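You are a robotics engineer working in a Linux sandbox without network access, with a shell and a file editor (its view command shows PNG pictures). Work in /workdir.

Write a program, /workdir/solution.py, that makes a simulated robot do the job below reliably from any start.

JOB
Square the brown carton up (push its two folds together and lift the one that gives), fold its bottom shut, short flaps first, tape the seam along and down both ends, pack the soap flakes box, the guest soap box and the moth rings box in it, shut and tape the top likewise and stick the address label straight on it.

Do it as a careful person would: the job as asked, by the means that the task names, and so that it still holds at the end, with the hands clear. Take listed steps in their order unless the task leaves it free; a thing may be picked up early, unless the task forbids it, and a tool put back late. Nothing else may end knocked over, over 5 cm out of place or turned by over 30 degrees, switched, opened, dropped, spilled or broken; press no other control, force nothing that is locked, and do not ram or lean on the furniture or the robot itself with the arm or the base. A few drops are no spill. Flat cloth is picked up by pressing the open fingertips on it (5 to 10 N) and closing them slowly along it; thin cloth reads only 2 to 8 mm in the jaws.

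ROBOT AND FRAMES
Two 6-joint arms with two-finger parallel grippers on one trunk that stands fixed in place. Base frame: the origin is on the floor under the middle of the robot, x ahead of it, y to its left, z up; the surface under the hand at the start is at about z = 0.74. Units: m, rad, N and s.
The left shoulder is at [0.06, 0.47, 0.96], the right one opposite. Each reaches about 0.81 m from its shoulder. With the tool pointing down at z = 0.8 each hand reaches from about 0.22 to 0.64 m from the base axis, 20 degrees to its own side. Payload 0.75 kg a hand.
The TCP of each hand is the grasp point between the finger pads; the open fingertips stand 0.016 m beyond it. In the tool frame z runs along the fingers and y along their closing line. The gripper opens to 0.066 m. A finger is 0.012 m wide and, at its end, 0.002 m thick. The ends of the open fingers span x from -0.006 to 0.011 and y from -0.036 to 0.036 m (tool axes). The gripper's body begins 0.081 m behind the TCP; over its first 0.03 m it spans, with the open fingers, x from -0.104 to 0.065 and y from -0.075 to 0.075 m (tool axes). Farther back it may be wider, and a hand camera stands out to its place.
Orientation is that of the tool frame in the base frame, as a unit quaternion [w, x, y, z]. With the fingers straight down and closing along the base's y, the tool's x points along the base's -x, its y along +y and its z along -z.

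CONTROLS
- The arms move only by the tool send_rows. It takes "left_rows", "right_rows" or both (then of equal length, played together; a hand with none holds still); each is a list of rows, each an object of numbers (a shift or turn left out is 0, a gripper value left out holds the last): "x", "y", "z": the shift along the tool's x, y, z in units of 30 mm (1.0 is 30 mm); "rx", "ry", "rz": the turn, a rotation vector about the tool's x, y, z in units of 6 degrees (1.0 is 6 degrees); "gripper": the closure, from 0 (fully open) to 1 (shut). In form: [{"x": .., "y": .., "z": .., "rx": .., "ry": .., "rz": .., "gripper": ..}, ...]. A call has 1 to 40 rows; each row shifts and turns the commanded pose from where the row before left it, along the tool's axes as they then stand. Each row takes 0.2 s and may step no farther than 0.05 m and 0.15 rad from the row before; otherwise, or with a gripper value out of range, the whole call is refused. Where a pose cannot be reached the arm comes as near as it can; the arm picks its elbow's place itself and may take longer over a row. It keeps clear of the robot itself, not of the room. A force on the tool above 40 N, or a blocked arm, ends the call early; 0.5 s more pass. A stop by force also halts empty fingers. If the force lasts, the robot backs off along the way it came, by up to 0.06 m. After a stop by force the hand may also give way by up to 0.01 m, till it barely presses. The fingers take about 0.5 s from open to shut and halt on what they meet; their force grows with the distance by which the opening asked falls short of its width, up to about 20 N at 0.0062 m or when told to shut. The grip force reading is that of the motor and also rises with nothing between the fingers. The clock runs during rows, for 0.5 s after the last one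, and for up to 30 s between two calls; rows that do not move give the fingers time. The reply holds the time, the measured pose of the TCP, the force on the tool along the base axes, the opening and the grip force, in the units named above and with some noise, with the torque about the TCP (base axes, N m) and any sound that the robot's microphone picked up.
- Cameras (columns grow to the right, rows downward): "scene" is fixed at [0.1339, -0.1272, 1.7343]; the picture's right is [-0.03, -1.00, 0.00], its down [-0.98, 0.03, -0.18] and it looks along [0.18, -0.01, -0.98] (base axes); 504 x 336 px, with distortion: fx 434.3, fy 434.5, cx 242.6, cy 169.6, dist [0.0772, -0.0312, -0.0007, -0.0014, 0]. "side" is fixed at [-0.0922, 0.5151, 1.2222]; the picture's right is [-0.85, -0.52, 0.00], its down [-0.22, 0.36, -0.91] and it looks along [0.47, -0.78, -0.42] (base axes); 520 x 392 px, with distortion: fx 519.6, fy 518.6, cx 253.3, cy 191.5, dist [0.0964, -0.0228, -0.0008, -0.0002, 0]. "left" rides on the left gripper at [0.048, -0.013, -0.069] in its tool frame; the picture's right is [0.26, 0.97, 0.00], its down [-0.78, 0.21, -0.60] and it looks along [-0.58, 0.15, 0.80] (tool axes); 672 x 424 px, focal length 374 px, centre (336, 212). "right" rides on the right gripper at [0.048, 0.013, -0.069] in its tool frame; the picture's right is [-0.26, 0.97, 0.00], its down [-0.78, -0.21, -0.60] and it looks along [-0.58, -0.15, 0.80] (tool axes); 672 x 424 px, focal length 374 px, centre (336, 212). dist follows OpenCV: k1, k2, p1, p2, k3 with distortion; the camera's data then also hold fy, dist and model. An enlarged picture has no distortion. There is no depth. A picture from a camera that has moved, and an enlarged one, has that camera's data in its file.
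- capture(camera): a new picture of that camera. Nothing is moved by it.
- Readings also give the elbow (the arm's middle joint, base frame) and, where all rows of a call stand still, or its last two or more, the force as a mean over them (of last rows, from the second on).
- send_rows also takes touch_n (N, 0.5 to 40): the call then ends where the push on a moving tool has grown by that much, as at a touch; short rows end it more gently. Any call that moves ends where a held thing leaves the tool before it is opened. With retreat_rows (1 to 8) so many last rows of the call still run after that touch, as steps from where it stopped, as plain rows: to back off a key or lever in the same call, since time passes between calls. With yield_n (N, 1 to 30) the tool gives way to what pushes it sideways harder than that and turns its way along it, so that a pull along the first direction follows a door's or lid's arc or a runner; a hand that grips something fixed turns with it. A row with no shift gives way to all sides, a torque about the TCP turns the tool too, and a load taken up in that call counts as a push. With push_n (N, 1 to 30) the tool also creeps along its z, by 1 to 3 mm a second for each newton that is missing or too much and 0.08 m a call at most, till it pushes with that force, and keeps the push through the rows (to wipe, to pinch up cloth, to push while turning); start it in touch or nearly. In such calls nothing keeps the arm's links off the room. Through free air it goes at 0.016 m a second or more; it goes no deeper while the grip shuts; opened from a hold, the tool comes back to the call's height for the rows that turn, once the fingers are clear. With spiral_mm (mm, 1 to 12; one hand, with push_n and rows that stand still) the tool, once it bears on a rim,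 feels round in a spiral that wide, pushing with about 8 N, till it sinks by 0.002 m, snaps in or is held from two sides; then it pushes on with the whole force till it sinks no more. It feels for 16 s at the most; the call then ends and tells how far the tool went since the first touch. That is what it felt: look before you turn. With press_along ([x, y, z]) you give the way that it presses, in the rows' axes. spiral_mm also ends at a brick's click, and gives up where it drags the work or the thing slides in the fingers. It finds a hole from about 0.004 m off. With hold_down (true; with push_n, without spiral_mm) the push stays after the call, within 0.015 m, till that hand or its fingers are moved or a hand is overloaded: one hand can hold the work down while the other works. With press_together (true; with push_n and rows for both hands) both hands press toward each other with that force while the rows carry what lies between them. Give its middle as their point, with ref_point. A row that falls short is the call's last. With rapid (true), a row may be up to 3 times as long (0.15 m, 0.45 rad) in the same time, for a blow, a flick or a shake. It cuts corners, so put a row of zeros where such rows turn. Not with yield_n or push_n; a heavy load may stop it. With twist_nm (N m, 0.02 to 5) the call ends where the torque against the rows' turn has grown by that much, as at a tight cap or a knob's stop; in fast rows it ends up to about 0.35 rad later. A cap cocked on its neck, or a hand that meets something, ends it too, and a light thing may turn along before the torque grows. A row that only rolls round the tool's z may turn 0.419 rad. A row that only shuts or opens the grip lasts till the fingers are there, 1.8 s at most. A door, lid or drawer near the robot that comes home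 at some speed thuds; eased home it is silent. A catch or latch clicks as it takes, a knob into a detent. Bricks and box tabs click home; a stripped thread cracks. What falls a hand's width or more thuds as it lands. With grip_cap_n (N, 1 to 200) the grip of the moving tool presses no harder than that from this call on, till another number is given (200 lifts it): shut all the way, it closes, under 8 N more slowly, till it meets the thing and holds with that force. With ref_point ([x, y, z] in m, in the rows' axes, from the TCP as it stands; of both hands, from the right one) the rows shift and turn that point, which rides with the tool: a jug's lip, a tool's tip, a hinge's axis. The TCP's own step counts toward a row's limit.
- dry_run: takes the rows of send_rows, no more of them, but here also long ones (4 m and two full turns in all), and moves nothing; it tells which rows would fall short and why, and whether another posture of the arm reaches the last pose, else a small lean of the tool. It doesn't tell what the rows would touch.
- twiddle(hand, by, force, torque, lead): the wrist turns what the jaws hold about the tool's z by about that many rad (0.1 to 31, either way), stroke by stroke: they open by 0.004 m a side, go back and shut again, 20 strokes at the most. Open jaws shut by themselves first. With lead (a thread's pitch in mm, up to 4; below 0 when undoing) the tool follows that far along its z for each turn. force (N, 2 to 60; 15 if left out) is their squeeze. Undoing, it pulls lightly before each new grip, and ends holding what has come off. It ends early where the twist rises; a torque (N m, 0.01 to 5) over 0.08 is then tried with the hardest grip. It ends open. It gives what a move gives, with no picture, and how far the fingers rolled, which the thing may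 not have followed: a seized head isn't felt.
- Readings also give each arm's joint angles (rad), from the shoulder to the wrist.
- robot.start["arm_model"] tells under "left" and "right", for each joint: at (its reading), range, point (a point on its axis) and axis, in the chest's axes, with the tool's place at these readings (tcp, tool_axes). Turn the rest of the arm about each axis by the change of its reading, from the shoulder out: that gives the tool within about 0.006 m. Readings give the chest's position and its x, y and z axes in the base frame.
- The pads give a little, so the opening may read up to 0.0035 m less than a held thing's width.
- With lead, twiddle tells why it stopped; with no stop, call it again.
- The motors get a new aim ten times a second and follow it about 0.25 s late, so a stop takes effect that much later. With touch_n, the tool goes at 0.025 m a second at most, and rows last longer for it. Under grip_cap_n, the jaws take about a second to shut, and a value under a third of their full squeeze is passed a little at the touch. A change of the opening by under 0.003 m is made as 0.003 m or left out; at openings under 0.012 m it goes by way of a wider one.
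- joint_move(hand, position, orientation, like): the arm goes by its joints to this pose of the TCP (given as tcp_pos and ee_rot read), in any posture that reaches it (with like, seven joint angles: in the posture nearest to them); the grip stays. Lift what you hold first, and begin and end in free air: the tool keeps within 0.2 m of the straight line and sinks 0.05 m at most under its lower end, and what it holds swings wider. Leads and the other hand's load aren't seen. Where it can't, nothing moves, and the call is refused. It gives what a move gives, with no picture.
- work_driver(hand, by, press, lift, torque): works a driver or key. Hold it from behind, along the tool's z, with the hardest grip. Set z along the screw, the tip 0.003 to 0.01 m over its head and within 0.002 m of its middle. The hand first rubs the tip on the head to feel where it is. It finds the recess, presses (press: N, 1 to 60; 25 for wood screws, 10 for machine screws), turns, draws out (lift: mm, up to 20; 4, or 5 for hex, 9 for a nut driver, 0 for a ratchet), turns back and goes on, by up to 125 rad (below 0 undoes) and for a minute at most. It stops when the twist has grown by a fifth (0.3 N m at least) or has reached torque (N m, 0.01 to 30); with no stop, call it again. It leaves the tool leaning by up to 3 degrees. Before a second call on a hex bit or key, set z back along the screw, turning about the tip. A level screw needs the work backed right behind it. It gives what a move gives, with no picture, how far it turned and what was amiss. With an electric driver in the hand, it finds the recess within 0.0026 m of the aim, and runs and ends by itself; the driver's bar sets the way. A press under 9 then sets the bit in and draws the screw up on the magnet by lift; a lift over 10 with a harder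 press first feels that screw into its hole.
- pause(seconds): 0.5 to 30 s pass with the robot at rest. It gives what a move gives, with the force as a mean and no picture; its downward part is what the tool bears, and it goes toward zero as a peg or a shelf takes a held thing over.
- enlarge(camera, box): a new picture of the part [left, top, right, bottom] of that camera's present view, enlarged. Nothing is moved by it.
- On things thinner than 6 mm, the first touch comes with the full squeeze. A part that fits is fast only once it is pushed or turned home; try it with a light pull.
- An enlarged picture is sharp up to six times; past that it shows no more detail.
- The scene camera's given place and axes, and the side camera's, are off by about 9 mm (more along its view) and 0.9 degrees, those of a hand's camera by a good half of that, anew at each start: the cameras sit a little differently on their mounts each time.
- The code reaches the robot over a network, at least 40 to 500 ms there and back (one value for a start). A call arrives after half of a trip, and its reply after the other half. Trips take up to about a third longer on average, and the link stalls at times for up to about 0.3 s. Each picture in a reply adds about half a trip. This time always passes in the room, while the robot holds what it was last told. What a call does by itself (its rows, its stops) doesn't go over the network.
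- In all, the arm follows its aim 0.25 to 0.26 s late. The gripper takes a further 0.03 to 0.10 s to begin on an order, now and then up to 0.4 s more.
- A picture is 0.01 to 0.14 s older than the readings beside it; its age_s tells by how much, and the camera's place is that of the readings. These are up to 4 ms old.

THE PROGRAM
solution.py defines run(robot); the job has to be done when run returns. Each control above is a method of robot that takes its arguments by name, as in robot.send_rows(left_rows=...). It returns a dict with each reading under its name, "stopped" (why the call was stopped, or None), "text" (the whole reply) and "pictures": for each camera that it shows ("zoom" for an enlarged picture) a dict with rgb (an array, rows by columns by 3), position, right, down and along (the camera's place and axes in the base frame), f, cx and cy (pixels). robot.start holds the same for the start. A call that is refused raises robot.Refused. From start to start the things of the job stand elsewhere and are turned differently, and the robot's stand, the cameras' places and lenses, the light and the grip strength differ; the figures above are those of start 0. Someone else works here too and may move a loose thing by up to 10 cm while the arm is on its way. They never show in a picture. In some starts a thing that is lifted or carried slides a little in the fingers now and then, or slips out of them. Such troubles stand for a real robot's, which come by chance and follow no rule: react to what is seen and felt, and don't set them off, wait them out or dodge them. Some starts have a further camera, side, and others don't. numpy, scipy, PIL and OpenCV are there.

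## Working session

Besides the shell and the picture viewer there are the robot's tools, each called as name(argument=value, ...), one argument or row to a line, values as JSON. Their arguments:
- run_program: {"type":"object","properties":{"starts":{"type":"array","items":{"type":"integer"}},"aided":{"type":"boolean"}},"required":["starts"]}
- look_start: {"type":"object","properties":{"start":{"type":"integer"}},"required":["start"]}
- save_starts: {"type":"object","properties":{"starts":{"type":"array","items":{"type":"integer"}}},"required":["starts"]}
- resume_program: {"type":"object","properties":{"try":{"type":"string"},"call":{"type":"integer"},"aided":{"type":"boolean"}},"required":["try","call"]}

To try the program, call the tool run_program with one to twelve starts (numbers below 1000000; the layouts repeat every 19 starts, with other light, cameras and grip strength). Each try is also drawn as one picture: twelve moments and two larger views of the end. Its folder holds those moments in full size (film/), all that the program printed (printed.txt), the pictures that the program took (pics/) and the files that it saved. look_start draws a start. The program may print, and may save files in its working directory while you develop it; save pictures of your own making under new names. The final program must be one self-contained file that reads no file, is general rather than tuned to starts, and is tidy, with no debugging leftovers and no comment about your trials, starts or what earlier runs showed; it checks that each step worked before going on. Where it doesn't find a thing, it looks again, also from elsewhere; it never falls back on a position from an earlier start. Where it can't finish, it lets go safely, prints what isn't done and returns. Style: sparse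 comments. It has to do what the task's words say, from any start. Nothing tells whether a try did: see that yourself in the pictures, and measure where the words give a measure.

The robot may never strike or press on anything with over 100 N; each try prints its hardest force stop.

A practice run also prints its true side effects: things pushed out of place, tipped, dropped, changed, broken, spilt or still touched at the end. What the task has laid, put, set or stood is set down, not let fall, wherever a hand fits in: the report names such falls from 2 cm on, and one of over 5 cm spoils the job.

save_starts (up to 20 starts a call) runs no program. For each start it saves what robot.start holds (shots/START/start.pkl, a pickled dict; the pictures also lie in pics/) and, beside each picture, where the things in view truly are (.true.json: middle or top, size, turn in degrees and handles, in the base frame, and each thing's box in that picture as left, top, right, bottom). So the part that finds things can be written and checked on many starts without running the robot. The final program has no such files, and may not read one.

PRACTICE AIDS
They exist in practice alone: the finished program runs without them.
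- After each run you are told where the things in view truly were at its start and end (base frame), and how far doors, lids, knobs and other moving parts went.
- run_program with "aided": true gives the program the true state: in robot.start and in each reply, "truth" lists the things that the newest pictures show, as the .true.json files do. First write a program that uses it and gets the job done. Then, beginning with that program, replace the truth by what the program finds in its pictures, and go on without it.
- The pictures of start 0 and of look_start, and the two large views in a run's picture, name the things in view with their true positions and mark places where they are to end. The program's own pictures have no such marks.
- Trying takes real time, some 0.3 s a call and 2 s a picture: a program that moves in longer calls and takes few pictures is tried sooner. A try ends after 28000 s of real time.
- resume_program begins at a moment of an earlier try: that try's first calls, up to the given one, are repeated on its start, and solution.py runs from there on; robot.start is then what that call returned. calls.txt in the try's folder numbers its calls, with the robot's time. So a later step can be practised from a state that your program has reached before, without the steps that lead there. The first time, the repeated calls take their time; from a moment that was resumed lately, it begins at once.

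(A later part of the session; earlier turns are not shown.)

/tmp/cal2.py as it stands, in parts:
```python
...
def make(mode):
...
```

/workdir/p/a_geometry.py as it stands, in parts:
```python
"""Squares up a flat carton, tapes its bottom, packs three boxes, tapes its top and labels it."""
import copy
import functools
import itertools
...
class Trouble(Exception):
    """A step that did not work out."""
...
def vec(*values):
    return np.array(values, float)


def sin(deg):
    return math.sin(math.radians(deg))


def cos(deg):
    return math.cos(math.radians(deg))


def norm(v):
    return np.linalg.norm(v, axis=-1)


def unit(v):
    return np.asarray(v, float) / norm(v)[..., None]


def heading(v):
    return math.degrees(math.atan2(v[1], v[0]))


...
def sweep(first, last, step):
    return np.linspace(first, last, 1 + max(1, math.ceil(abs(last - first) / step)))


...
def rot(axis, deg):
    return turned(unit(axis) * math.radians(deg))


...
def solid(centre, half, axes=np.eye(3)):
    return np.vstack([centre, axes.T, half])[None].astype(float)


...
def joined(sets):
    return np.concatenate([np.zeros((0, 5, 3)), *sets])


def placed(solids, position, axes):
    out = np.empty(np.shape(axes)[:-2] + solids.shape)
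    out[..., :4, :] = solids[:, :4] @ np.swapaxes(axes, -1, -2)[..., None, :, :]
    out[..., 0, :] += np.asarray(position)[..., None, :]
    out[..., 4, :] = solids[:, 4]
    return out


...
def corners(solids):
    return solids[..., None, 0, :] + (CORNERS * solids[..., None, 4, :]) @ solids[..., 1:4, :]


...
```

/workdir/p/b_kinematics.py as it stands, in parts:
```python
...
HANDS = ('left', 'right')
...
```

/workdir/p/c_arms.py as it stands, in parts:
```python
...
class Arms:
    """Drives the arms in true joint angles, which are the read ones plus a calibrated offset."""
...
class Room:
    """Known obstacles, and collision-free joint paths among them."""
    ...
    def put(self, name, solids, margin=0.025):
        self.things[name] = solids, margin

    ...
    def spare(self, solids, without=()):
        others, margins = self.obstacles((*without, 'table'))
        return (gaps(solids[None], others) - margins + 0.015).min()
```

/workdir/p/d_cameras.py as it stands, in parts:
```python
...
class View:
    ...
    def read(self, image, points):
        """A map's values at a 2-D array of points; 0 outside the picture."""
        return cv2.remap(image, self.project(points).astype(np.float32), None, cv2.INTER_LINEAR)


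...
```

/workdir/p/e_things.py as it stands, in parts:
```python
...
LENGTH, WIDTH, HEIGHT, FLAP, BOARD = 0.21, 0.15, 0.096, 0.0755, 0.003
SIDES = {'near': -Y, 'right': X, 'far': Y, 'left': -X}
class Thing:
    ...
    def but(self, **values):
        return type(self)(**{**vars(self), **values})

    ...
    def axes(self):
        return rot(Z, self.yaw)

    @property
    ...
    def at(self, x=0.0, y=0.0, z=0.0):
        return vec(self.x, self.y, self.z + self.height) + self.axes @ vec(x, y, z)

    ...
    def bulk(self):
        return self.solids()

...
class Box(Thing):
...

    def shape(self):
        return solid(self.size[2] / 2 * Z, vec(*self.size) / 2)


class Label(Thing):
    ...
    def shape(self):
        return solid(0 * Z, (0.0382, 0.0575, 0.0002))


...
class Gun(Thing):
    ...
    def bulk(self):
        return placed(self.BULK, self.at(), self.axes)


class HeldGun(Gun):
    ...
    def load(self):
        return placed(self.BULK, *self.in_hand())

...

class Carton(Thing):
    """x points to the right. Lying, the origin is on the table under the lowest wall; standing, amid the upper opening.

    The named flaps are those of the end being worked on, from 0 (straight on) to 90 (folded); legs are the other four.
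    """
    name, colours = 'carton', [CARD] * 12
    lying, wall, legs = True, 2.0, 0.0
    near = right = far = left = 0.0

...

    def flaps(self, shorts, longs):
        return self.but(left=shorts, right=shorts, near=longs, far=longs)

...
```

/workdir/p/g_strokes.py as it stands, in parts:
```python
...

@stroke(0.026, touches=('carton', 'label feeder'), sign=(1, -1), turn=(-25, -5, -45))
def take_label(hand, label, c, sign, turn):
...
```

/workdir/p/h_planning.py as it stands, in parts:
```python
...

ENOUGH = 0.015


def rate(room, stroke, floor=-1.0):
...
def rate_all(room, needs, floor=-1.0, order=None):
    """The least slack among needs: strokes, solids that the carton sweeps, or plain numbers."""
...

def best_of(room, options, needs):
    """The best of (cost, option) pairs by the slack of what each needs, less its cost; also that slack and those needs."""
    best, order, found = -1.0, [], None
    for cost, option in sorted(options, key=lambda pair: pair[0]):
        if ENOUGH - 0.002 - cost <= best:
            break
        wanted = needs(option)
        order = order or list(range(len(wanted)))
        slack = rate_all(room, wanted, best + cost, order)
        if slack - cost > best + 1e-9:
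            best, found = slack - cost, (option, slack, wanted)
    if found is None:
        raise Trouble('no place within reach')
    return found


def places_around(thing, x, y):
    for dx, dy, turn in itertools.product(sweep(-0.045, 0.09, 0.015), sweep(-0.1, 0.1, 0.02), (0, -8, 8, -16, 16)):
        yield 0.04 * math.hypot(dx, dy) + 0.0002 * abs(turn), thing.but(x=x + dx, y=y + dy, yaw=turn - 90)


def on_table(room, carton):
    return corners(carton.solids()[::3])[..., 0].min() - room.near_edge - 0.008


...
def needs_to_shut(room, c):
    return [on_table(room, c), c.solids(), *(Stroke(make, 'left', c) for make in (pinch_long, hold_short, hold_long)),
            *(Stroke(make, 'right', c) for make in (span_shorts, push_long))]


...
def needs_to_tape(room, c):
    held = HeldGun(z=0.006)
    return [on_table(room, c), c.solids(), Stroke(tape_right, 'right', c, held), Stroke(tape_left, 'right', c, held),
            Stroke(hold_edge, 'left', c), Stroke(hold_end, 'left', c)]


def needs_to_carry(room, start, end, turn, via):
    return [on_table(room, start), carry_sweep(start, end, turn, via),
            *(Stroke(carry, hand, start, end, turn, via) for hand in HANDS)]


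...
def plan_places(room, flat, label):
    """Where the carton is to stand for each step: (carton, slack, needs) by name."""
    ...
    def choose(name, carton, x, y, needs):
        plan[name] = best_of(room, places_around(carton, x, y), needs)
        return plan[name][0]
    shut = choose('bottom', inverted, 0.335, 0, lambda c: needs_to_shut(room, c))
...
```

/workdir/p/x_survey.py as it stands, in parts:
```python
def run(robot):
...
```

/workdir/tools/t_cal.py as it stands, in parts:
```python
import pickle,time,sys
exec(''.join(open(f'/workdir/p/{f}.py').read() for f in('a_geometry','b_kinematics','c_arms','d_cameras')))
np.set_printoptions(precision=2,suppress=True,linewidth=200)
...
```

```bash
cd /workdir; wc -l src/*.py; cat src/carton.py src/gun.py
```

```text
  112 src/base0.py
    8 src/box.py
   93 src/carton.py
   93 src/carton_v1.py
   12 src/e1.py
   33 src/e10.py
   41 src/e11.py
   40 src/e12.py
   14 src/e13.py
   17 src/e2.py
   32 src/e3.py
   20 src/e4.py
    5 src/e5.py
   21 src/e6.py
   17 src/e7.py
   18 src/e8.py
   19 src/e9.py
   14 src/geo.py
   37 src/gun.py
  213 src/lib.py
  170 src/lib_old.py
 1029 total
def hold(b,h,free=None,g=0.8):
    p,R=b.pose(h); P,Q=b.goal[h]; e=np.r_[P+Q[:,2]*0.016-p-R[:,2]*0.016,Ro.from_matrix(Q@R.T).as_rotvec()]
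    if free is not None: e[:3]-=free*(e[:3]@free)
    b.bias[h]=b.bias[h]+g*np.linalg.solve(jac(h,b.q(h)),e)
def slant(out,deg): return frame_x(-Z*cos(deg)-out*sin(deg),out*cos(deg)-Z*sin(deg))
def at(P,R,local): return A(P,float)-R@A(local,float),R
def square(b,O,Q):
    ex=Q[:,0]; P=lambda x,z: O+Q@[x,0,z]; ip=np.interp
    def L(a,gap=0,up=0):
        lean=ip(a,[25,85],[3,52])
        return at(P(-0.105-gap,0.0005+0.009*sin(lean)+up),slant(-ex,lean),[-0.001,0,0.016])
    def R(a,gap=0,up=0):
        c=A([0.213+0.147*cos(a),0.004+0.147*sin(a)]); c=c+gap*unit(c); d=ip(a,[20,70],[0.0025,0.005])
        return at(P(c[0]-0.105,c[1]+up),slant(ex,ip(a,[30,90],[30,-10])),[-0.001-0.42*d,0,0.016-d])
    b.goto('right',R(2,0.012,0.055),R(2),R(40),R(100)); b.goto('left',L(2,0.01,0.06),L(2),L(100))
    b.move(left=L(2,0.006,0.012),right=R(2,0.01,0.012),step=0.02); b.move(left=L(2,0.006),right=R(2,0.01),step=0.004)
    b.move(left=L(2),right=R(2,-0.012),step=0.005)
    for a,sq in((8,0.012),(20,0.01),(32,0.008)):
        hold(b,'left',Z); hold(b,'right',ex); b.move(left=L(a),right=R(a,-sq),step=0.008)
    for h in SH: b.bias[h]=np.zeros(6)
    return L,R
def turn(b,c0,c1,ex,deg,off,tilt,half,look_):
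    """half: half sizes (horizontal, vertical) at the start; off: grip point; tilt(t): lean about the tips' line"""
    ey=np.cross(Z,ex); w0=Z if abs(deg)==90 else ey
    def pose(h,t,gap,up=0):
        M=rot(ex,deg*t); out=SG[h]*ex; w=M@w0; n=np.cross(ex,w); c=c0+(c1-c0)*t
        c[2]=0.74+half[0]*abs(sin(deg*t))+half[1]*abs(cos(deg*t))+up
        R=frame(-out*cos(tilt(t))-n*sin(tilt(t)),w*side[h]); k=-0.001 if R[:,0]@out>0 else 0.008
        return at(c+M@off+out*(0.108+gap),R,[0.0035+(k-0.0035)*min(1,abs(tilt(t))/5),0,0.016])
    T=np.linspace(0,1,1+abs(deg)//6); side={}
    for h in SH:
        best=[]
        for side[h] in(1,-1):
            P=[pose(h,t,0.02) for t in T]; m=posture(h,P,b.qg[h])[0]; best.append((m,side[h]))
        print(h,best); side[h]=max(best)[1]
        b.goto(h,pose(h,0,0.05,0.15),*[pose(h,t,0,0.015) for t in T])
    b.move(**{h:pose(h,0,0.025) for h in SH},grips={h:0 for h in SH},step=0.025)
    b.move(**{h:pose(h,0,-0.007) for h in SH},step=0.005); b.rep('left'); b.rep('right'); look_('grip')
    b.move(**{h:pose(h,0,-0.007,0.02) for h in SH},step=0.008)
    b.play({h:[pose(h,t,-0.007,0.02) for t in T[1:len(T)//2]] for h in SH}); look_('half')
    b.play({h:[pose(h,t,-0.007,0.02) for t in T[len(T)//2:]] for h in SH}); b.rep('left'); b.rep('right'); look_('turned')
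    b.move(**{h:pose(h,1,-0.007,0) for h in SH},step=0.004); look_('down')
    b.move(**{h:pose(h,1,0.025) for h in SH},step=0.008); look_('free')
def stand_frame(b):
    T=b.truth; w={n:A(T['brown carton '+n+' wall']['centre']) for n in('left','right','back')}
    c=(w['left']+w['right'])/2; ex=w['right']-w['left']; ex[2]=0; ex=unit(ex if ex[1]<0 else -ex)
    return c+0.048*Z,np.column_stack([ex,np.cross(Z,ex),Z])
def up(g,d): return g[0]+d*Z,g[1]
def shift(g,d): return g[0]+d,g[1]
def pick(b,h,options):
    return max(options,key=lambda f:min(posture(h,f[1],b.qg[h])[0],0.3)-0.02*np.abs(posture(h,f[1],b.qg[h])[1]-b.qg[h]).sum() if posture(h,f[1],b.qg[h])[1] is not None else -9)[0]
def close(b,O,Q,look_,a0=46,stage=None):
    WALLS[:]=O,Q; ex,ey=Q[:,0],Q[:,1]; ip=np.interp; lin=lambda a,c,n: np.linspace(a,c,n+1)[1:]
    def F(u,a,r,off,t):
        half,dz=(0.1065,-0.0035) if abs(u@ex)>0.5 else (0.0765,0); d=0.0017+off
        return O+t+u*(half-r*sin(a)+d*cos(a))+Z*(dz+r*cos(a)+d*sin(a))
    def straddle(u,lean,t,s):
        R=frame(-Z*cos(lean)-u*sin(lean),s*u)
        return lambda a,off=0: at(F(u,a,0.066*cos(lean)-0.0055,off,t),R,[0.0035,-s*0.034,0.016])
    Ls=pick(b,'left',[(f,[f(a0,0.03),f(90)]) for f in(straddle(-ex,45,0.01*ey,s) for s in(1,-1))])
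    def Ra(a,off=0,dx=0,lean=12): return at(F(ex,a,0.055,off,0.022*ey-dx*ex),frame(-Z*cos(lean)-ex*sin(lean),-ex),[0.0035,-0.033,0.016])
    if stage is None:
        b.goto('left',up(Ls(a0,0.02),0.05),Ls(a0),Ls(90)); b.goto('right',up(Ra(0,0.015,0,25),0.04),Ra(0),Ra(90),Ra(90,0,0.02,0))
        b.move(left=Ls(a0,0.008),right=Ra(0,0.012),grips={'left':0,'right':0},step=0.025)
        b.play({'left':[Ls(a) for a in lin(a0,97,8)]}); look_('straddle'); b.rep('left')
        out=[Ls(70,0.005),up(Ls(50,0.03),0.01)]; O=O-0.004*ex
        b.move(right=Ra(0),step=0.006)
        b.play({'right':[Ra(a) for a in lin(0,92,13)]}); look_('rb'); b.rep('left'); b.rep('right')
        b.move(right=Ra(92,0,0.0185),step=0.005); b.move(right=Ra(98,0,0.022,0),step=0.005,turn=0.05); look_('span'); b.rep('right')
        b.move(left=shift(b.goal['left'],-0.03*ex+0.02*Z),step=0.01); b.rep('right'); look_('spanned'); b.mark('spanned')
    def pinch(s):
        def f(a,lead=0,back=0):
            R=frame(ex,s*(ey*cos(a+lead)-Z*sin(a+lead))); return tip(F(-ey,a,0.058,-0.0017,-(0.083+back)*ex),R)
        return f
    if stage!='one':
        Ln=pick(b,'left',[(f,[f(0,0,0.06),f(0),f(40),f(72,14)]) for f in map(pinch,(1,-1))])
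        b.move(left=shift(b.goal['left'],-0.05*ex+0.06*Z)); b.goto('left',Ln(0,0,0.07),Ln(0),Ln(40),Ln(72,14)); b.move(left=Ln(0),step=0.02,grips={'left':0.2})
        b.grip('left',1); look_('pinched'); b.rep('left')
        for As in(lin(0,12,3),lin(12,24,3),lin(24,48,5),lin(48,72,5)):
            b.play({'left':[Ln(a,min(a,14)) for a in As]}); look_(f'l{As[-1]}'); b.rep('left'); print(b.last['left_moment'])
        b.play({'left':[Ln(a) for a in lin(72,42,4)]}); b.grip('left',0.6); b.move(left=Ln(42,0,0.06),step=0.02); look_('let go')
        b.mark('one')
    Lt=pick(b,'left',[(f,[f(35,0.03),f(90)]) for f in(straddle(-ey,42,-0.01*ex,s) for s in(1,-1))])
    def push(x): R=frame_x(unit(-Z*0.77-ex*0.61-ey*0.18),x); return lambda a,off=0: tip(F(ey,a,0.057,off+0.003,0.0*ex),R)
    b.by('left',-0.07*ey); b.goto('left',shift(Lt(35,0.04),-0.14*ex+0.03*Z),Lt(35,0.04),Lt(90)); b.move(left=Lt(30,0.03),grips={'left':0}); b.move(left=Lt(33,0.004),step=0.012)
    b.play({'left':[Lt(a) for a in lin(33,62,5)]}); look_('straddle1'); b.rep('left')
    b.play({'left':[Lt(a) for a in lin(62,98,6)]}); look_('straddle2'); b.rep('left'); O=O-0.004*ey
    b.by('right',0.02*Z,step=0.01); b.move(right=Ra(90,0.1,-0.05,30),grips={'right':1}); look_('out')
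    Rf=pick(b,'right',[(f,[shift(f(0,0.03),0.1*ex+0.05*Z),f(0),f(90)]) for f in map(push,(Z,-Z))])
    b.goto('right',shift(Rf(0,0.03),0.12*ex+0.06*Z),Rf(0),Rf(90)); b.move(right=shift(Rf(0,0.03),0.02*Z)); b.move(right=Rf(0,0.012),step=0.02)
    for As in(lin(-10,20,5),lin(20,50,5),lin(50,96,7)):
        b.play({'right':[Rf(a) for a in As]}); look_(f'far{As[-1]}'); b.rep('right')
    b.move(left=Lt(50,0.03),right=up(Rf(65),0.06),step=0.012); look_('closed')
def gun(b,tag,pic=True):
    p,R=b.pose('right')
    if pic: b.zat('side',p+R[:,2]*0.17,0.14)
    else: b.note(b.r.pause(seconds=0.5))
    g=b.truth.get('red tape gun')
    if g is None: b.cap('right'); g=b.truth['red tape gun']
    c=R.T@(A(g['centre'])-p)*1000; h=R.T@(A(g['handles'][0])-p)*1000; d=c-h
    sw=math.degrees(math.atan2(-d[0],d[2])); ip=math.degrees(math.atan2(d[1],math.hypot(d[0],d[2])))-10.6
    print(tag,'in tool: h',h.round(0),'swing',round(sw,1),'inplane',round(ip,1))
    if np.linalg.norm(h)>50: return 20
    if pic: b.mem['gun']=(sw,h/1000)
    return sw
def gun_at(b,P,phi,pull=-Y):
    sw,h=b.mem['gun']; S=rot(Y,-sw)
    R=frame(-Z*cos(phi)-pull*sin(phi),-pull*cos(phi)+Z*sin(phi))@S.T
    return A(P)-R@(h+S@[0,-0.035,0.2345]),R
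def take_gun(b,G,yaw):
    Q=rot(Z,yaw)
    R=frame_x(-Z,Q[:,0]*-1); p=G+Q@[-0.088,-0.0175,0.008]
    b.jmove(right=(p+0.15*Z,R)); b.move(right=(p+0.06*Z,R))
    b.move(right=(p,R),step=0.02)
    b.grip('right',1)
    def arc(a): return p+Q[:,0]*0.235*(1-cos(a))+Z*(0.235*sin(a)-0.029*(1-cos(a))),R
    b.play({'right':[arc(a) for a in np.linspace(0,80,14)[1:]]})
    p=A([0.47,-0.48,1.02]); a=gun(b,'align')+4
    b.move(right=(p,rot(Y,-a)@DOWN),turn=0.06)
    b.move(right=(A([0.38,-0.45,1.08]),DOWN),turn=0.1); gun(b,'vertical')
def gun_pose(b,P,phi,pull,give=0):
    sw,h=b.mem['gun']; S=rot(Y,-sw); M=rot(X,-give); t=phi-give
    R=frame(-Z*cos(t)-pull*sin(t),-pull*cos(t)+Z*sin(t))@S.T
    return A(P)-R@(h+S@M@[0,-0.035,0.2345])+0.006*Z,R
def gun_points(b):
    sw,h=b.mem['gun']; t=np.radians(np.arange(0,360,20))
    P=[(x,0.027+0.055*math.cos(a),0.1254+0.055*math.sin(a)) for a in t for x in(-0.025,0,0.028)]
    P+=[(x,-0.035+0.0125*math.cos(a),0.2345+0.0125*math.sin(a)) for a in t[::3] for x in(-0.025,0,0.028)]
    P+=[(0.028,y,z) for z in np.arange(0.05,0.23,0.015) for y in(-0.012-(z-0.05)*0.16,)]+[(x,y,z) for x in(-0.019,0.019) for y in(-0.01,0.01) for z in np.arange(0,0.06,0.015)]
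    return h+A(P)@(rot(Y,-sw)@rot(X,-b.mem.get('give',0))).T
```

```bash
cd /workdir; cat src/e9.py src/e10.py src/e11.py src/e13.py
```

```text
def run(robot):
    b=Bot(robot,CAL); lin=lambda a,c,n: np.linspace(a,c,n+1)[1:]; ip=np.interp
    O,Q=A([0.319,-0.109,0.912]),rot(Z,-90); ex,ey=Q[:,0],Q[:,1]; P=lambda x,y,z: O+Q@[x,y,z]; WALLS[:]=O,Q
    def look_(t,c=('scene',),x=0):
        b.rep('right',t); st(b,t,c,P(x,0,0.0),0.14); gun(b,t,0)
    def H(x,z,az,lean=45): M=rot(Z,az); return tip(P(x,0,z),frame(-Z*cos(lean)+M@ex*sin(lean),M@ey))
    def G(x,z,phi,a,press,give=6.2):
        n=-ex*cos(a)+Z*sin(a); return gun_pose(b,P(x,0,z)+n*(0.0125-press),phi,ex,give)
    b.mem['give']=6
    b.move(right=G(0.122,0.004,65,135,0,4),step=0.008); b.move(right=G(0.116,-0.01,84,180,0,-1),step=0.01); look_('out',('side',),0.1)
    for p in np.arange(0,0.026,0.003):
        r=b.play({'right':[G(0.108,-0.01,84,180,p,-1)]}); b.rep('right',str(p))
        if 'rip' in r['text']: break
    p+=0.003; look_('land',('side',),0.1)
    for z,g in((-0.02,2),(-0.03,4),(-0.04,5),(-0.05,5)):
        b.move(right=G(0.108,z,84+g,180,p,g),step=0.006); b.rep('right',str(z)); gun(b,'',0)
    look_('down',('side',),0.1)
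    b.move(right=G(0.16,-0.02,60,180,0,0),step=0.015); b.move(right=G(0.2,0.05,35,180,0,0),step=0.015); look_('away',('side',),0.05)
    b.move(left=H(-0.1,0.05,0,42),step=0.015); b.mark('tacked')
def flip(b,c0,c1,ex,deg,off,tilt,corners,look_):
    ey=np.cross(Z,ex)
    def pose(h,t,gap,up=0):
        M=rot(ex,deg*t); out=SG[h]*ex; n=M@Z; c=c0+(c1-c0)*t
        c[2]=0.74-min((M@(y*ey+z*Z))[2] for y,z in corners)+up
        R=frame_x(-out*cos(tilt(t))-n*sin(tilt(t)),rot(ex,-18)@n)
        return at(c+M@off+out*(0.108+gap),R,[0.0035,0,0.016])
    T=np.linspace(0,1,1+abs(deg)//6)
    for h in SH:
        b.goto(h,pose(h,0,0.05,0.15),*[pose(h,t,0,0.015) for t in T])
    b.move(**{h:pose(h,0,0.025) for h in SH},grips={h:0 for h in SH},step=0.025)
    b.move(**{h:pose(h,0,-0.007) for h in SH},step=0.005); b.rep('left'); b.rep('right'); look_('grip')
    b.move(**{h:pose(h,0,-0.007,0.02) for h in SH},step=0.008)
    b.play({h:[pose(h,t,-0.007,0.02) for t in T[1:len(T)//2]] for h in SH}); look_('half')
    b.play({h:[pose(h,t,-0.007,0.02) for t in T[len(T)//2:]] for h in SH}); b.rep('left'); b.rep('right'); look_('turned')
    b.move(**{h:pose(h,1,-0.007,0) for h in SH},step=0.004); look_('down')
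    b.move(**{h:pose(h,1,0.025) for h in SH},step=0.008); b.move(**{h:pose(h,1,0.05,0.15) for h in SH}); look_('free')
def put_gun(b,G,yaw):
    Q=rot(Z,yaw); u=Q[:,0]; R=frame_x(-Z,-u); p=G+Q@[-0.088,-0.0175,0.008]; sw=b.mem['gun'][0]
    def arc(a,up=0): return p+u*(0.241*(1-cos(a))+0.03*sin(a))+Z*(0.241*sin(a)-0.03*(1-cos(a))+up),rot(Q[:,1],-min(15,a/3))@R
    a0=75+sw; print(a0)
    b.move(right=arc(a0,0.05)); gun(b,'above'); b.move(right=arc(a0,0.01),step=0.02); b.move(right=arc(a0),step=0.004); b.rep('right')
    for a1 in(50,25,0):
        b.play({'right':[arc(a,-0.002) for a in np.linspace(a0,a1,6)[1:]]}); a0=a1; b.rep('right'); b.zat('side',G,0.2); print(b.truth.get('red tape gun'))
    b.grip('right',0); b.by('right',0.1*Z); b.zat('side',G,0.2); print(b.truth.get('red tape gun')); del b.mem['gun']
def run(robot):
    b=Bot(robot,CAL); lin=lambda a,c,n: np.linspace(a,c,n+1)[1:]; ip=np.interp
    O,Q=A([0.316,-0.1145,0.912]),rot(Z,-92); ex,ey=Q[:,0],Q[:,1]; P=lambda x,y,z: O+Q@[x,y,z]; WALLS[:]=O,Q
    b.jmove(left=(A([0.3,0.2,1.05]),DOWN)); b.jmove(right=(A([0.4,-0.45,1.12]),DOWN))
    put_gun(b,A([0.376,-0.464,0.769]),2); b.mark('put')
    O=A([0.316,-0.124,0.912]); WALLS[:]=[]
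    flip(b,O,A([0.33,-0.11,0]),ex,-180,-0.012*Z,lambda t:7-14*t,[(y,z) for y in(-0.078,0.078) for z in(-0.124,0.048)],lambda t: st(b,t,('side',),O-0.06*Z,0.2))
    b.cap('scene'); b.mark('upright')
def carry(b,c0,c1,ex0,ex1):
    def pose(h,c,ex,gap,up=0):
        out=SG[h]*ex; R=frame_x(-out*cos(7)-Z*sin(7),rot(ex,-18)@-Z)
        return at([c[0],c[1],0.802+up]+out*(0.108+gap),R,[0.0035,0,0.016])
    b.move(**{h:pose(h,c0,ex0,0.025) for h in SH},step=0.025); b.move(**{h:pose(h,c0,ex0,-0.005) for h in SH},step=0.005)
    b.move(**{h:pose(h,c0,ex0,-0.005,0.015) for h in SH},step=0.008); b.move(**{h:pose(h,c1,ex1,-0.005,0.015) for h in SH},step=0.02)
    b.move(**{h:pose(h,c1,ex1,-0.005) for h in SH},step=0.004); b.move(**{h:pose(h,c1,ex1,0.025) for h in SH},step=0.008); b.move(**{h:pose(h,c1,ex1,0.05,0.15) for h in SH})
def upright_frame(b,guess):
    T=b.truth
    if 'fake' in str(type(b.r.r)).lower(): return A([*guess,0.838]),rot(Z,-90)
    t=T['brown carton']; Q=rot(Z,t['yaw']); O=A(t['centre'])-Q@[0,0.0765,0]-0.003*Q[:,0]*(-1); O[2]=0.838
    print('frame',O,t['yaw']); return O,Q
def flap(O,Q,u,a,r,off,t=0):
    half,dz=(0.1065,-0.0035) if abs(u@Q[:,0])>0.5 else (0.0765,0)
    return O+t+u*(half-r*sin(a)+off*cos(a))+Z*(dz+r*cos(a)+off*sin(a))
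def spread(b,O,Q,look_):
    ex,ey=Q[:,0],Q[:,1]; lin=lambda a,c,n: np.linspace(a,c,n+1)[1:]
    for U,lean,amax in(({'left':-ex,'right':ex},20,58),({'left':-ey,'right':ey},35,58)):
        def f(h,a,up=0):
            out=SG[h]*ex; R=frame_x(-Z*cos(lean)-out*sin(lean),-out)
            return tip(flap(O,Q,U[h],a,0.058,-0.005)+up*Z,R)
        for h in SH: b.goto(h,shift(f(h,15,0.08),SG[h]*ex*0.05),f(h,15),f(h,-amax))
        b.move(**{h:f(h,15,0.035) for h in SH},grips={h:1 for h in SH}); b.move(**{h:f(h,15) for h in SH},step=0.012); look_('in')
        b.play({h:[f(h,a) for a in lin(15,-amax,12)] for h in SH}); b.rep('left'); b.rep('right'); look_('out')
        b.play({h:[f(h,a) for a in lin(-amax,-10,4)] for h in SH}); b.move(**{h:shift(f(h,-10,0.06),SG[h]*ex*0.04) for h in SH}); look_('free')
def pack(b,name,O,Q,x,y,th):
    t=b.truth[name]; c=A(t['centre']); H=t['size'][2]; a=(t['yaw']+180)%180-180; w=t['size'][0]
    T=rot(Z,180)@rot(X,th)@frame(-Z,X); G=lambda c,Qb,up=0: tip(c+Z*(H/2-0.016+up),Qb@T)
    Qb=rot(Z,a); b.move(left=G(c,Qb,0.2)); b.move(left=G(c,Qb,0.04),grips={'left':0}); b.move(left=G(c,Qb),step=0.02); b.grip('left',1,grip_cap_n=12); b.rep('left','held')
    d=O+Q@[x,y,0]; d[2]=0.748+H/2
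    b.move(left=G(c,Qb,0.19)); b.move(left=G(d,Q,0.18)); b.move(left=G(d,Q,0.01),step=0.015); b.move(left=G(d,Q),step=0.004); b.rep('left','down'); b.zat('side',O,0.15)
    b.grip('left',1-(w+0.008)/0.066); b.move(left=G(d,Q,0.03),step=0.01); b.move(left=G(d,Q,0.17),step=0.025); b.move(left=shift(G(d,Q,0.19),0.2*Y)); st(b,name,('scene',),O,0.15); print(b.truth[name]['centre'],b.truth[name]['yaw'],d)
def run(robot):
    b=Bot(robot,CAL); look_=lambda t: st(b,t,('side',),A([0.32,0.02,0.86]),0.16)
    if STAGE=='upright':
        carry(b,A([0.339,-0.107]),A([0.31,0.02]),rot(Z,-92)[:,0],-Y); b.cap('scene'); O,Q=upright_frame(b,[0.32,0.02]); WALLS[:]=O,Q
        spread(b,O,Q,look_); b.mark('spread')
    b.jmove(right=(A([0.3,-0.33,1.05]),DOWN)); b.move(left=shift(b.goal['left'],0.1*Y+0.05*Z)); b.goto('left',(A([0.3,0.3,1.05]),DOWN))
    for n,x,y,th in(('guest soap box',0.021,0.027,-22),('soap flakes box',-0.04,0,-10),('moth rings box',0.035,-0.043,8)):
        b.cap('scene'); O,Q=upright_frame(b,[0.32,0.02]); WALLS[:]=[]; pack(b,n,O,Q,x,y,th)
    b.mark('packed')
def run(robot):
    b=Bot(robot,CAL); C=A([0.316,-0.124,0.914])
    def lab(t,c='side'):
        b.zat(c,C,0.11); b.rep('left',t); l=b.truth['address label']; print(l['centre'],l['yaw'],l['tilt'],l['foot_top_z'])
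    b.jmove(right=(A([0.3,-0.55,1.1]),DOWN))
    b.by('left',-0.005*Z,step=0.003); lab('lower'); b.grip('left',0.9); lab('open')
    z=b.goal['left'][1][:,2].copy(); z[2]=0
    for k in range(3): b.by('left',-0.012*unit(z),step=0.004); lab('back')
    b.by('left',0.08*Z); lab('up','scene'); b.mark('laid')
    R=frame(-Z*cos(30)-Y*sin(30),X)
    b.goto('left',tip(C+0.08*Z,R)); b.grip('left',0.3)
    for y in(-0.03,0.0,0.04):
        b.move(left=tip(C+[0,y,0.015],R)); b.move(left=tip(C+[0,y,-0.008],R),step=0.004); lab('press'); b.move(left=tip(C+[0,y,0.02],R),step=0.01)
    b.by('left',0.1*Z+0.1*Y); lab('done'); lab('done','scene')
```

```bash
cd /workdir; cat >> tools/load.py <<'EOF'
def load_things(s):
    T,leaflet,edges,fix=pickle.load(open(f'/workdir/shots/{s}/things.pkl','rb'))
    return {n:globals()[c](**v) for n,(c,v) in T.items()},leaflet,edges,fix
def make_room(s):
    exec(open('/workdir/tools/dry.py').read(),D:={})
    things,leaflet,edges,fix=load_things(s); arms=Arms(D['Fake'](globals(),s)); room=Room(arms)
    for h in HANDS: arms.offset[h]=fix[h][6:]
    room.near_edge,room.left_edge=edges; room.put('leaflet',leaflet)
    for n in('label feeder','tape gun'): room.put(n,things[n].bulk(),0.015)
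    return room,things
EOF
cat > /tmp/t1.py <<'EOF'
exec(open('/workdir/tools/load.py').read())
for s in map(int,sys.argv[1:]):
    room,T=make_room(s); t=time.time()
    print('start',s,'edge',room.near_edge.round(3),room.left_edge.round(2),'leaflet',corners(room.things['leaflet'][0])[0,:,0].min().round(3),{n[:6]:(round(v.x,3),round(v.y,3),round(v.yaw)) for n,v in T.items()})
    f=T['label feeder']
    plan=plan_places(room,T['carton'],Label(x=f.x,y=f.y,z=f.z,yaw=f.yaw))
    for k,(c,sl,needs) in plan.items():
        print(f'  {k:12s} {c.x:.3f} {c.y:.3f} {c.yaw:.0f} slack {sl*1000:.0f}',[ (n.make.__name__+n.hand[0] if isinstance(n,Stroke) else i, round(1000*v)) for i,n in enumerate(needs) if (v:=(n.slack if isinstance(n,Stroke) else room.spare(n,('carton',)) if isinstance(n,np.ndarray) else n))<0.008])
    print('  time',round(time.time()-t,1))
EOF
OMP_NUM_THREADS=1 timeout 550 python /tmp/t1.py 6 2>&1 | tail -20
```

```text
start 6 edge 0.195 0.56 leaflet 0.572 {'carton': (np.float64(0.374), np.float64(-0.054), -94), 'label ': (np.float64(0.513), np.float64(0.164), -86), 'tape g': (np.float64(0.287), np.float64(-0.485), 1), 'soap f': (np.float64(0.38), np.float64(0.117), 32), 'guest ': (np.float64(0.365), np.float64(0.238), -8), 'moth r': (np.float64(0.243), np.float64(0.165), -12)}
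  bottom       0.331 0.000 -90 slack 15 []
  square       0.359 -0.020 -90 slack 11 []
  bottom tape  0.343 -0.110 -90 slack 14 []
  top          0.385 -0.060 -90 slack 14 []
  turn over    0.353 -0.140 -90 slack 5 [('carryl', 5)]
  top tape     0.356 -0.110 -90 slack 15 []
  label        0.316 -0.110 -90 slack 14 []
  time 362.2
```

```bash
cd /workdir; cat > /tmp/t2.py <<'EOF'
exec(open('/workdir/tools/load.py').read())
import cProfile,pstats
room,T=make_room(6)
c=T['carton'].but(lying=False,wall=90,x=0.353,y=-0.14,yaw=-90).flaps(90,90); e=c.but(legs=90,x=0.385,y=-0.06)
def go():
    for n in needs_to_carry(room,c,e,180,0)+needs_to_shut(room,e.flaps(-26,-23))+needs_to_tape(room,c):
        t=time.time(); v=rate_all(room,[n]); print(getattr(getattr(n,'make',None),'__name__',''),round(v*1000),round(time.time()-t,3),end=' | ')
go(); print()
cProfile.run('go()','/tmp/prof'); pstats.Stats('/tmp/prof').sort_stats('cumtime').print_stats(22)
EOF
OMP_NUM_THREADS=1 python /tmp/t2.py 2>&1 | grep -v '^$' | cut -c1-170 | tail -32
```

```text
 15 0.0 |  15 0.001 | carry 5 0.682 | carry 8 0.549 |  15 0.0 |  15 0.0 | pinch_long 14 0.015 | hold_short 15 0.009 | hold_long 15 0.005 | span_shorts 15 0.005 | push_lon
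 15 0.0 |  15 0.001 | carry 5 1.31 | carry 8 1.041 |  15 0.0 |  15 0.0 | pinch_long 14 0.021 | hold_short 15 0.011 | hold_long 15 0.006 | span_shorts 15 0.007 | push_long
         3455258 function calls (3451322 primitive calls) in 2.486 seconds
   Ordered by: cumulative time
   List reduced from 221 to 22 due to restriction <22>
   ncalls  tottime  percall  cumtime  percall filename:lineno(function)
        1    0.000    0.000    2.486    2.486 {built-in method builtins.exec}
        1    0.000    0.000    2.486    2.486 <string>:1(<module>)
        1    0.000    0.000    2.486    2.486 /tmp/t2.py:5(go)
       17    0.000    0.000    2.437    0.143 <string>:1434(rate_all)
       11    0.005    0.000    2.436    0.221 <string>:1410(rate)
       66    0.000    0.000    2.170    0.033 <string>:1057(phases)
       54    0.002    0.000    2.131    0.039 <string>:1171(carry)
     1728    0.028    0.000    2.126    0.001 <string>:1174(pose)
     1751    0.029    0.000    1.854    0.001 <string>:1153(carried)
     1779    0.240    0.000    1.684    0.001 <string>:894(shape)
    31952    0.026    0.000    0.226    0.000 <string>:34(norm)
     1729    0.003    0.000    0.206    0.000 <string>:72(frame_x)
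    21593    0.034    0.000    0.199    0.000 <string>:101(solid)
    20402    0.039    0.000    0.183    0.000 <string>:38(unit)
     9636    0.017    0.000    0.170    0.000 <string>:62(rot)
     1825    0.011    0.000    0.132    0.000 <string>:66(frame)
```

```bash
cd /workdir; python - <<'EOF'
import re
def sub(f,a,b,n=1):
    s=open(f).read(); assert a in s,(f,a); open(f,'w').write(s.replace(a,b) if n==0 else s.replace(a,b,n))
sub('p/a_geometry.py','''def norm(v):
    return np.linalg.norm(v, axis=-1)


def unit(v):
    return np.asarray(v, float) / norm(v)[..., None]
''','''def norm(v):
    return np.sqrt((v * v).sum(-1))


def unit(v):
    return v / norm(v)[..., None]


def cross(a, b):
    return a[..., [1, 2, 0]] * b[..., [2, 0, 1]] - a[..., [2, 0, 1]] * b[..., [1, 2, 0]]
''')
for f in 'a_geometry b_kinematics c_arms d_cameras e_things f_fitting g_strokes h_planning i_survey'.split():
    s=open(f'p/{f}.py').read(); open(f'p/{f}.py','w').write(s.replace('np.cross(','cross('))
sub('p/a_geometry.py','np.column_stack([cross(y, z), y, z])','np.array([cross(y, z), y, z]).T')
sub('p/e_things.py','''        return rot(Z, self.yaw)
''','''        return np.array([self.ex, self.ey, Z]).T
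''')
s=open('p/e_things.py').read()
a=s.index('    def shape(self):\n        slant'); b=s.index('    def flaps(self')
body=s[a:b]
s=s[:a]+'''    def shape(self):
        return carton_shape(self.lying, self.wall, self.legs, self.near, self.right, self.far, self.left)

'''+s[b:]
fn='''@functools.lru_cache(64)
def carton_shape(lying, wall, legs, *flaps):
    slant = vec(cos(wall), sin(wall), 0)
    first = vec(-LENGTH / 2, BOARD, 0) if lying else -LENGTH / 2 * X - WIDTH / 2 * slant
    folds = [first, first + LENGTH * X, first + LENGTH * X + WIDTH * slant, first + WIDTH * slant, first]
    upper = HEIGHT / 2 if lying else 0
    parts = []
    for side, flap, a, b in zip(SIDES, flaps, folds, folds[1:]):
        along, long = unit(b - a), side in ('near', 'far')
        out, half = cross(along, Z), norm(b - a) / 2
        middle = (a + b) / 2 + out * BOARD / 2 + (upper - HEIGHT / 2) * Z
        parts.append(solid(middle, (half + BOARD * long, BOARD / 2, HEIGHT / 2), np.column_stack([along, out, Z])))
        for up, angle in ((Z, flap), (-Z, legs)):
            way = up * cos(angle) - out * sin(angle)
            hinge = middle + up * (HEIGHT / 2 - (0 if long else 0.0035))
            parts.append(solid(hinge + way * FLAP / 2, (half - 0.001, BOARD / 2, FLAP / 2),
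                               np.column_stack([along, cross(way, along), way])))
    return placed(joined(parts), 0 * Z, rot(X, 90 * lying))


'''
s=s.replace('class Carton(Thing):',fn+'class Carton(Thing):')
open('p/e_things.py','w').write(s)
s=open('p/h_planning.py').read()
a=s.index('def best_of'); b=s.index('def on_table')
s=s[:a]+'''def best_of(room, options, needs, found=None):
    """The best of (cost, option) pairs by the slack of what each needs, less its cost."""
    best, order = found or Choice(None, -1.0, [], 0), []
    for cost, option in sorted(options, key=lambda pair: pair[0]):
        if ENOUGH - 0.003 - cost <= best.slack - best.cost:
            break
        wanted = needs(option)
        order = order or list(range(len(wanted)))
        floor = best.slack - best.cost + cost
        slack = rate_all(room, wanted, floor, order)
        if slack > floor + 1e-9:
            best = Choice(option, slack, wanted, cost)
    if best.thing is None:
        raise Trouble('no place within reach')
    return best


def best_place(room, wish, needs):
    """Searches around a wished place, from coarse to fine."""
    def around(centre, xs, ys, turns):
        for dx, dy, turn in itertools.product(xs, ys, turns):
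            thing = centre.but(x=centre.x + dx, y=centre.y + dy, yaw=centre.yaw + turn)
            yield 0.04 * norm(thing.at() - wish.at()) + 0.0002 * abs(thing.yaw - wish.yaw), thing
    best = best_of(room, around(wish, sweep(-0.048, 0.072, 0.024), sweep(-0.105, 0.105, 0.035), (0, -12, 12)), needs)
    for size in (1, 1, 0.5):
        best = best_of(room, around(best.thing, *(size * vec(0, -step, step) for step in (0.01, 0.016, 6))), needs, best)
    return best


'''+s[b:]
s=s.replace('''ENOUGH = 0.015
''','''ENOUGH = 0.015
Choice = collections.namedtuple('Choice', 'thing slack needs cost')
''').replace('''        plan[name] = best_of(room, places_around(carton, x, y), needs)
        return plan[name][0]''','''        plan[name] = best_place(room, carton.but(x=x, y=y, yaw=-90), needs)
        return plan[name].thing''')
open('p/h_planning.py','w').write(s)
sub('p/a_geometry.py','import copy\n','import collections\n')
EOF
sed -i 's/for k,(c,sl,needs) in/for k,(c,sl,needs,_) in/; s/round(v.x,3),round(v.y,3)/round(float(v.x),3),round(float(v.y),3)/' /tmp/t1.py
(OMP_NUM_THREADS=1 timeout 550 python /tmp/t1.py 6 0 3 > /tmp/o1 2>&1 &  OMP_NUM_THREADS=1 timeout 550 python /tmp/t1.py 5 8 9 > /tmp/o2 2>&1; wait); cat /tmp/o1 /tmp/o2 | cut -c1-260
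```

```text
start 6 edge 0.195 0.56 leaflet 0.572 {'carton': (0.374, -0.054, -94), 'label ': (0.513, 0.164, -86), 'tape g': (0.287, -0.485, 1), 'soap f': (0.38, 0.117, 32), 'guest ': (0.365, 0.238, -8), 'moth r': (0.243, 0.165, -12)}
  bottom       0.335 -0.000 -90 slack 15 []
  square       0.350 -0.000 -90 slack 13 []
  bottom tape  0.344 -0.110 -90 slack 15 []
  top          0.383 -0.070 -90 slack 13 []
  turn over    0.373 -0.100 -93 slack 7 [('carryl', 7)]
  top tape     0.344 -0.110 -90 slack 13 []
  label        0.320 -0.110 -90 slack 13 []
  time 37.0
start 0 edge 0.19 0.46 leaflet 0.5 {'carton': (0.356, -0.19, -103), 'label ': (0.478, 0.078, -112), 'tape g': (0.299, -0.608, -22), 'soap f': (0.319, 0.015, 15), 'guest ': (0.337, 0.127, -73), 'moth r': (0.237, 0.054, -25)}
  bottom       0.311 -0.000 -90 slack 15 []
  square       0.321 -0.097 -90 slack -5 [('bracel', 5), (6, -5)]
  bottom tape  0.344 -0.145 -90 slack 14 []
  top          0.320 -0.046 -90 slack 10 []
  turn over    0.354 -0.119 -84 slack 13 []
  top tape     0.344 -0.110 -90 slack 13 []
  label        0.320 -0.110 -90 slack 15 []
  time 8.0
start 3 edge 0.185 0.61 leaflet 0.519 {'carton': (0.314, -0.056, -81), 'label ': (0.472, 0.242, -115), 'tape g': (0.35, -0.422, -20), 'soap f': (0.317, 0.154, 85), 'guest ': (0.28, 0.282, 81), 'moth r': (0.222, 0.182, 11)}
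  bottom       0.335 -0.000 -90 slack 15 []
  square       0.350 -0.062 -90 slack 12 []
  bottom tape  0.344 -0.110 -90 slack 15 []
  top          0.335 -0.000 -90 slack 9 []
  turn over    0.339 -0.092 -90 slack 8 []
  top tape     0.368 -0.110 -90 slack 15 []
  label        0.320 -0.110 -90 slack 15 []
  time 27.1
start 5 edge 0.18 0.57 leaflet 0.474 {'carton': (0.288, -0.076, -77), 'label ': (0.484, 0.164, -85), 'tape g': (0.346, -0.503, 2), 'soap f': (0.321, 0.107, -73), 'guest ': (0.327, 0.197, 68), 'moth r': (0.226, 0.177, -15)}
  bottom       0.335 -0.000 -90 slack 13 []
  square       0.331 -0.008 -90 slack 9 []
  bottom tape  0.344 -0.145 -90 slack 14 []
  top          0.335 -0.000 -90 slack 10 []
  turn over    0.344 -0.119 -90 slack 13 []
  top tape     0.344 -0.110 -90 slack 15 []
  label        0.320 -0.110 -90 slack 14 []
  time 1.9
start 8 edge 0.205 0.47 leaflet 0.56 {'carton': (0.4, -0.195, -89), 'label ': (0.501, 0.067, -90), 'tape g': (0.325, -0.582, 0), 'soap f': (0.4, 0.034, 8), 'guest ': (0.345, 0.159, 6), 'moth r': (0.281, 0.065, 0)}
  bottom       0.325 -0.000 -90 slack 15 []
  square       0.326 0.081 -90 slack 3 [(1, 6), (6, 3)]
  bottom tape  0.344 -0.145 -90 slack 14 []
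  top          0.335 -0.000 -90 slack 9 []
  turn over    0.354 -0.100 -90 slack 15 []
  top tape     0.344 -0.110 -90 slack 12 []
  label        0.320 -0.110 -90 slack 14 []
  time 1.6
start 9 edge 0.175 0.52 leaflet 0.462 {'carton': (0.35, -0.135, -94), 'label ': (0.49, 0.103, -76), 'tape g': (0.39, -0.623, 20), 'soap f': (0.34, 0.08, -98), 'guest ': (0.34, 0.187, 45), 'moth r': (0.228, 0.114, -26)}
  bottom       0.335 -0.000 -90 slack 13 []
  square       0.331 -0.129 -90 slack 9 []
  bottom tape  0.344 -0.145 -90 slack 14 []
  top          0.335 -0.000 -90 slack 8 []
  turn over    0.344 -0.154 -90 slack 13 []
  top tape     0.344 -0.110 -90 slack 15 []
  label        0.310 -0.056 -90 slack 10 []
  time 5.1
```

```bash
cd /workdir; cat p/h_planning.py | sed -n 30,145p; grep -h -m3 'heard' runs/065*/printed.txt runs/064*/printed.txt | head -5; ls runs | tail -3; ls runs/072_start6; head -c 900 runs/072_start6/calls.txt
```

```text
def rate_all(room, needs, floor=-1.0, order=None):
    """The least slack among needs: strokes, solids that the carton sweeps, or plain numbers."""
    least, order = ENOUGH, order or list(range(len(needs)))
    for i in list(order):
        need = needs[i]
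        least = min(least, rate(room, need, floor) if isinstance(need, Stroke) else
                    room.spare(need, ('carton',)) if isinstance(need, np.ndarray) else need)
        if least <= floor:
            order.insert(0, order.pop(order.index(i)))
            break
    return least


def best_of(room, options, needs, found=None):
    """The best of (cost, option) pairs by the slack of what each needs, less its cost."""
    best, order = found or Choice(None, -1.0, [], 0), []
    for cost, option in sorted(options, key=lambda pair: pair[0]):
        if ENOUGH - 0.003 - cost <= best.slack - best.cost:
            break
        wanted = needs(option)
        order = order or list(range(len(wanted)))
        floor = best.slack - best.cost + cost
        slack = rate_all(room, wanted, floor, order)
        if slack > floor + 1e-9:
            best = Choice(option, slack, wanted, cost)
    if best.thing is None:
        raise Trouble('no place within reach')
    return best


def best_place(room, wish, needs):
    """Searches around a wished place, from coarse to fine."""
    def around(centre, xs, ys, turns):
        for dx, dy, turn in itertools.product(xs, ys, turns):
            thing = centre.but(x=centre.x + dx, y=centre.y + dy, yaw=centre.yaw + turn)
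            yield 0.04 * norm(thing.at() - wish.at()) + 0.0002 * abs(thing.yaw - wish.yaw), thing
    best = best_of(room, around(wish, sweep(-0.048, 0.072, 0.024), sweep(-0.105, 0.105, 0.035), (0, -12, 12)), needs)
    for size in (1, 1, 0.5):
        best = best_of(room, around(best.thing, *(size * vec(0, -step, step) for step in (0.01, 0.016, 6))), needs, best)
    return best


def on_table(room, carton):
    return corners(carton.solids()[::3])[..., 0].min() - room.near_edge - 0.008


def needs_to_square(room, c):
    square = c.but(wall=90)
    return [on_table(room, c), joined([c.solids(), square.solids(), c.but(wall=45).solids()]),
            Stroke(brace, 'left', square), Stroke(lift_fold, 'right', c), Stroke(stop_fold, 'left', c)]


def needs_to_shut(room, c):
    return [on_table(room, c), c.solids(), *(Stroke(make, 'left', c) for make in (pinch_long, hold_short, hold_long)),
            *(Stroke(make, 'right', c) for make in (span_shorts, push_long))]


def needs_to_pack(room, c):
    return [c.flaps(-58, -58).solids(), *needs_to_shut(room, c.flaps(-26, -23)),
            *(Stroke(make, hand, c) for make in (spread_long, spread_short) for hand in HANDS)]


def needs_to_tape(room, c):
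    held = HeldGun(z=0.006)
    return [on_table(room, c), c.solids(), Stroke(tape_right, 'right', c, held), Stroke(tape_left, 'right', c, held),
            Stroke(hold_edge, 'left', c), Stroke(hold_end, 'left', c)]


def needs_to_carry(room, start, end, turn, via):
    return [on_table(room, start), carry_sweep(start, end, turn, via),
            *(Stroke(carry, hand, start, end, turn, via) for hand in HANDS)]


def needs_to_drag(hand, start, end):
    return [joined(start.towards(end, share).solids() for share in (0.25, 0.5, 0.75)), Stroke(drag, hand, start, end)]


def label_spot(c):
    return Label(x=c.at(0, LABEL_SIDE)[0], y=c.at(0, LABEL_SIDE)[1], z=c.z, height=c.height + 0.0035, yaw=c.yaw - 90)


def needs_to_label(room, c, label):
    return [on_table(room, c), c.solids(), Stroke(take_label, 'left', label, c), Stroke(press_label, 'right', c, label_spot(c))]


def plan_places(room, flat, label):
    """Where the carton is to stand for each step: (carton, slack, needs) by name."""
    plan = {}
    inverted = flat.but(lying=False, wall=90, legs=0).flaps(0, 0)
    upright = inverted.but(legs=90)

    def choose(name, carton, x, y, needs):
        plan[name] = best_place(room, carton.but(x=x, y=y, yaw=-90), needs)
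        return plan[name].thing
    shut = choose('bottom', inverted, 0.335, 0, lambda c: needs_to_shut(room, c))
    choose('square', flat.but(lying=True, wall=2, legs=0).flaps(0, 0), 0.35, 0,
           lambda c: needs_to_square(room, c) + needs_to_carry(room, c.but(wall=85, left=45), shut, 90, 0.5))
    choose('bottom tape', inverted.flaps(90, 90), 0.32, -0.11, lambda c: needs_to_tape(room, c))
    pack = choose('top', upright, 0.335, 0, lambda c: needs_to_pack(room, c))
    choose('turn over', inverted.flaps(90, 90), 0.33, -0.1, lambda c: needs_to_carry(room, c, pack, 180, 0))
    choose('top tape', upright.flaps(90, 90), 0.32, -0.11, lambda c: needs_to_tape(room, c))
    choose('label', upright.flaps(90, 90), 0.32, -0.11, lambda c: needs_to_label(room, c, label))
    return plan


TEXT ['heard: rip']
TEXT ['heard: rip']
TEXT ['heard: snap']
TEXT ['heard: rip']
TEXT ['heard: rip, rip']
072_start7
072_start8
072_start9
calls.txt
film
film.png
pics
printed.txt
solution.py
survey.pkl
1 1.3 s joint_move
2 5.5 s send_rows
3 6.4 s joint_move
4 10.8 s send_rows
5 10.9 s enlarge
6 11.1 s enlarge
7 11.3 s enlarge
8 11.5 s enlarge
9 11.7 s enlarge
10 11.9 s enlarge
11 12.1 s enlarge
12 12.3 s enlarge
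13 14.8 s send_rows
14 16.0 s pause
15 16.1 s capture
16 18.6 s send_rows
17 19.7 s pause
18 19.9 s capture
19 22.0 s send_rows
20 23.1 s pause
21 23.2 s capture
22 26.7 s send_rows
23 27.8 s pause
24 28.0 s capture
25 31.5 s send_rows
26 32.6 s pause
27 32.8 s capture
28 41.5 s send_rows
29 42.3 s send_rows
30 43.5 s pause
31 43.6 s capture
32 47.5 s send_rows
33 48.6 s pause
34 48.7 s capture
35 51.5 s send_rows
36 52.6 s pause
37 52.7 s capture
38 55.6 s send_rows
39 56.7 s pause
40 56.9 s capture
41 58.8 s send_rows
42 59.9 s pause
43 60.0 s capture
44 68.9 s send_rows
45 71.5 s send_rows
46 72.6 s pause
47 72.8 s capture
48 76.7 s send_rows
49 79.7 s send_rows
50 81.0 s pa
```

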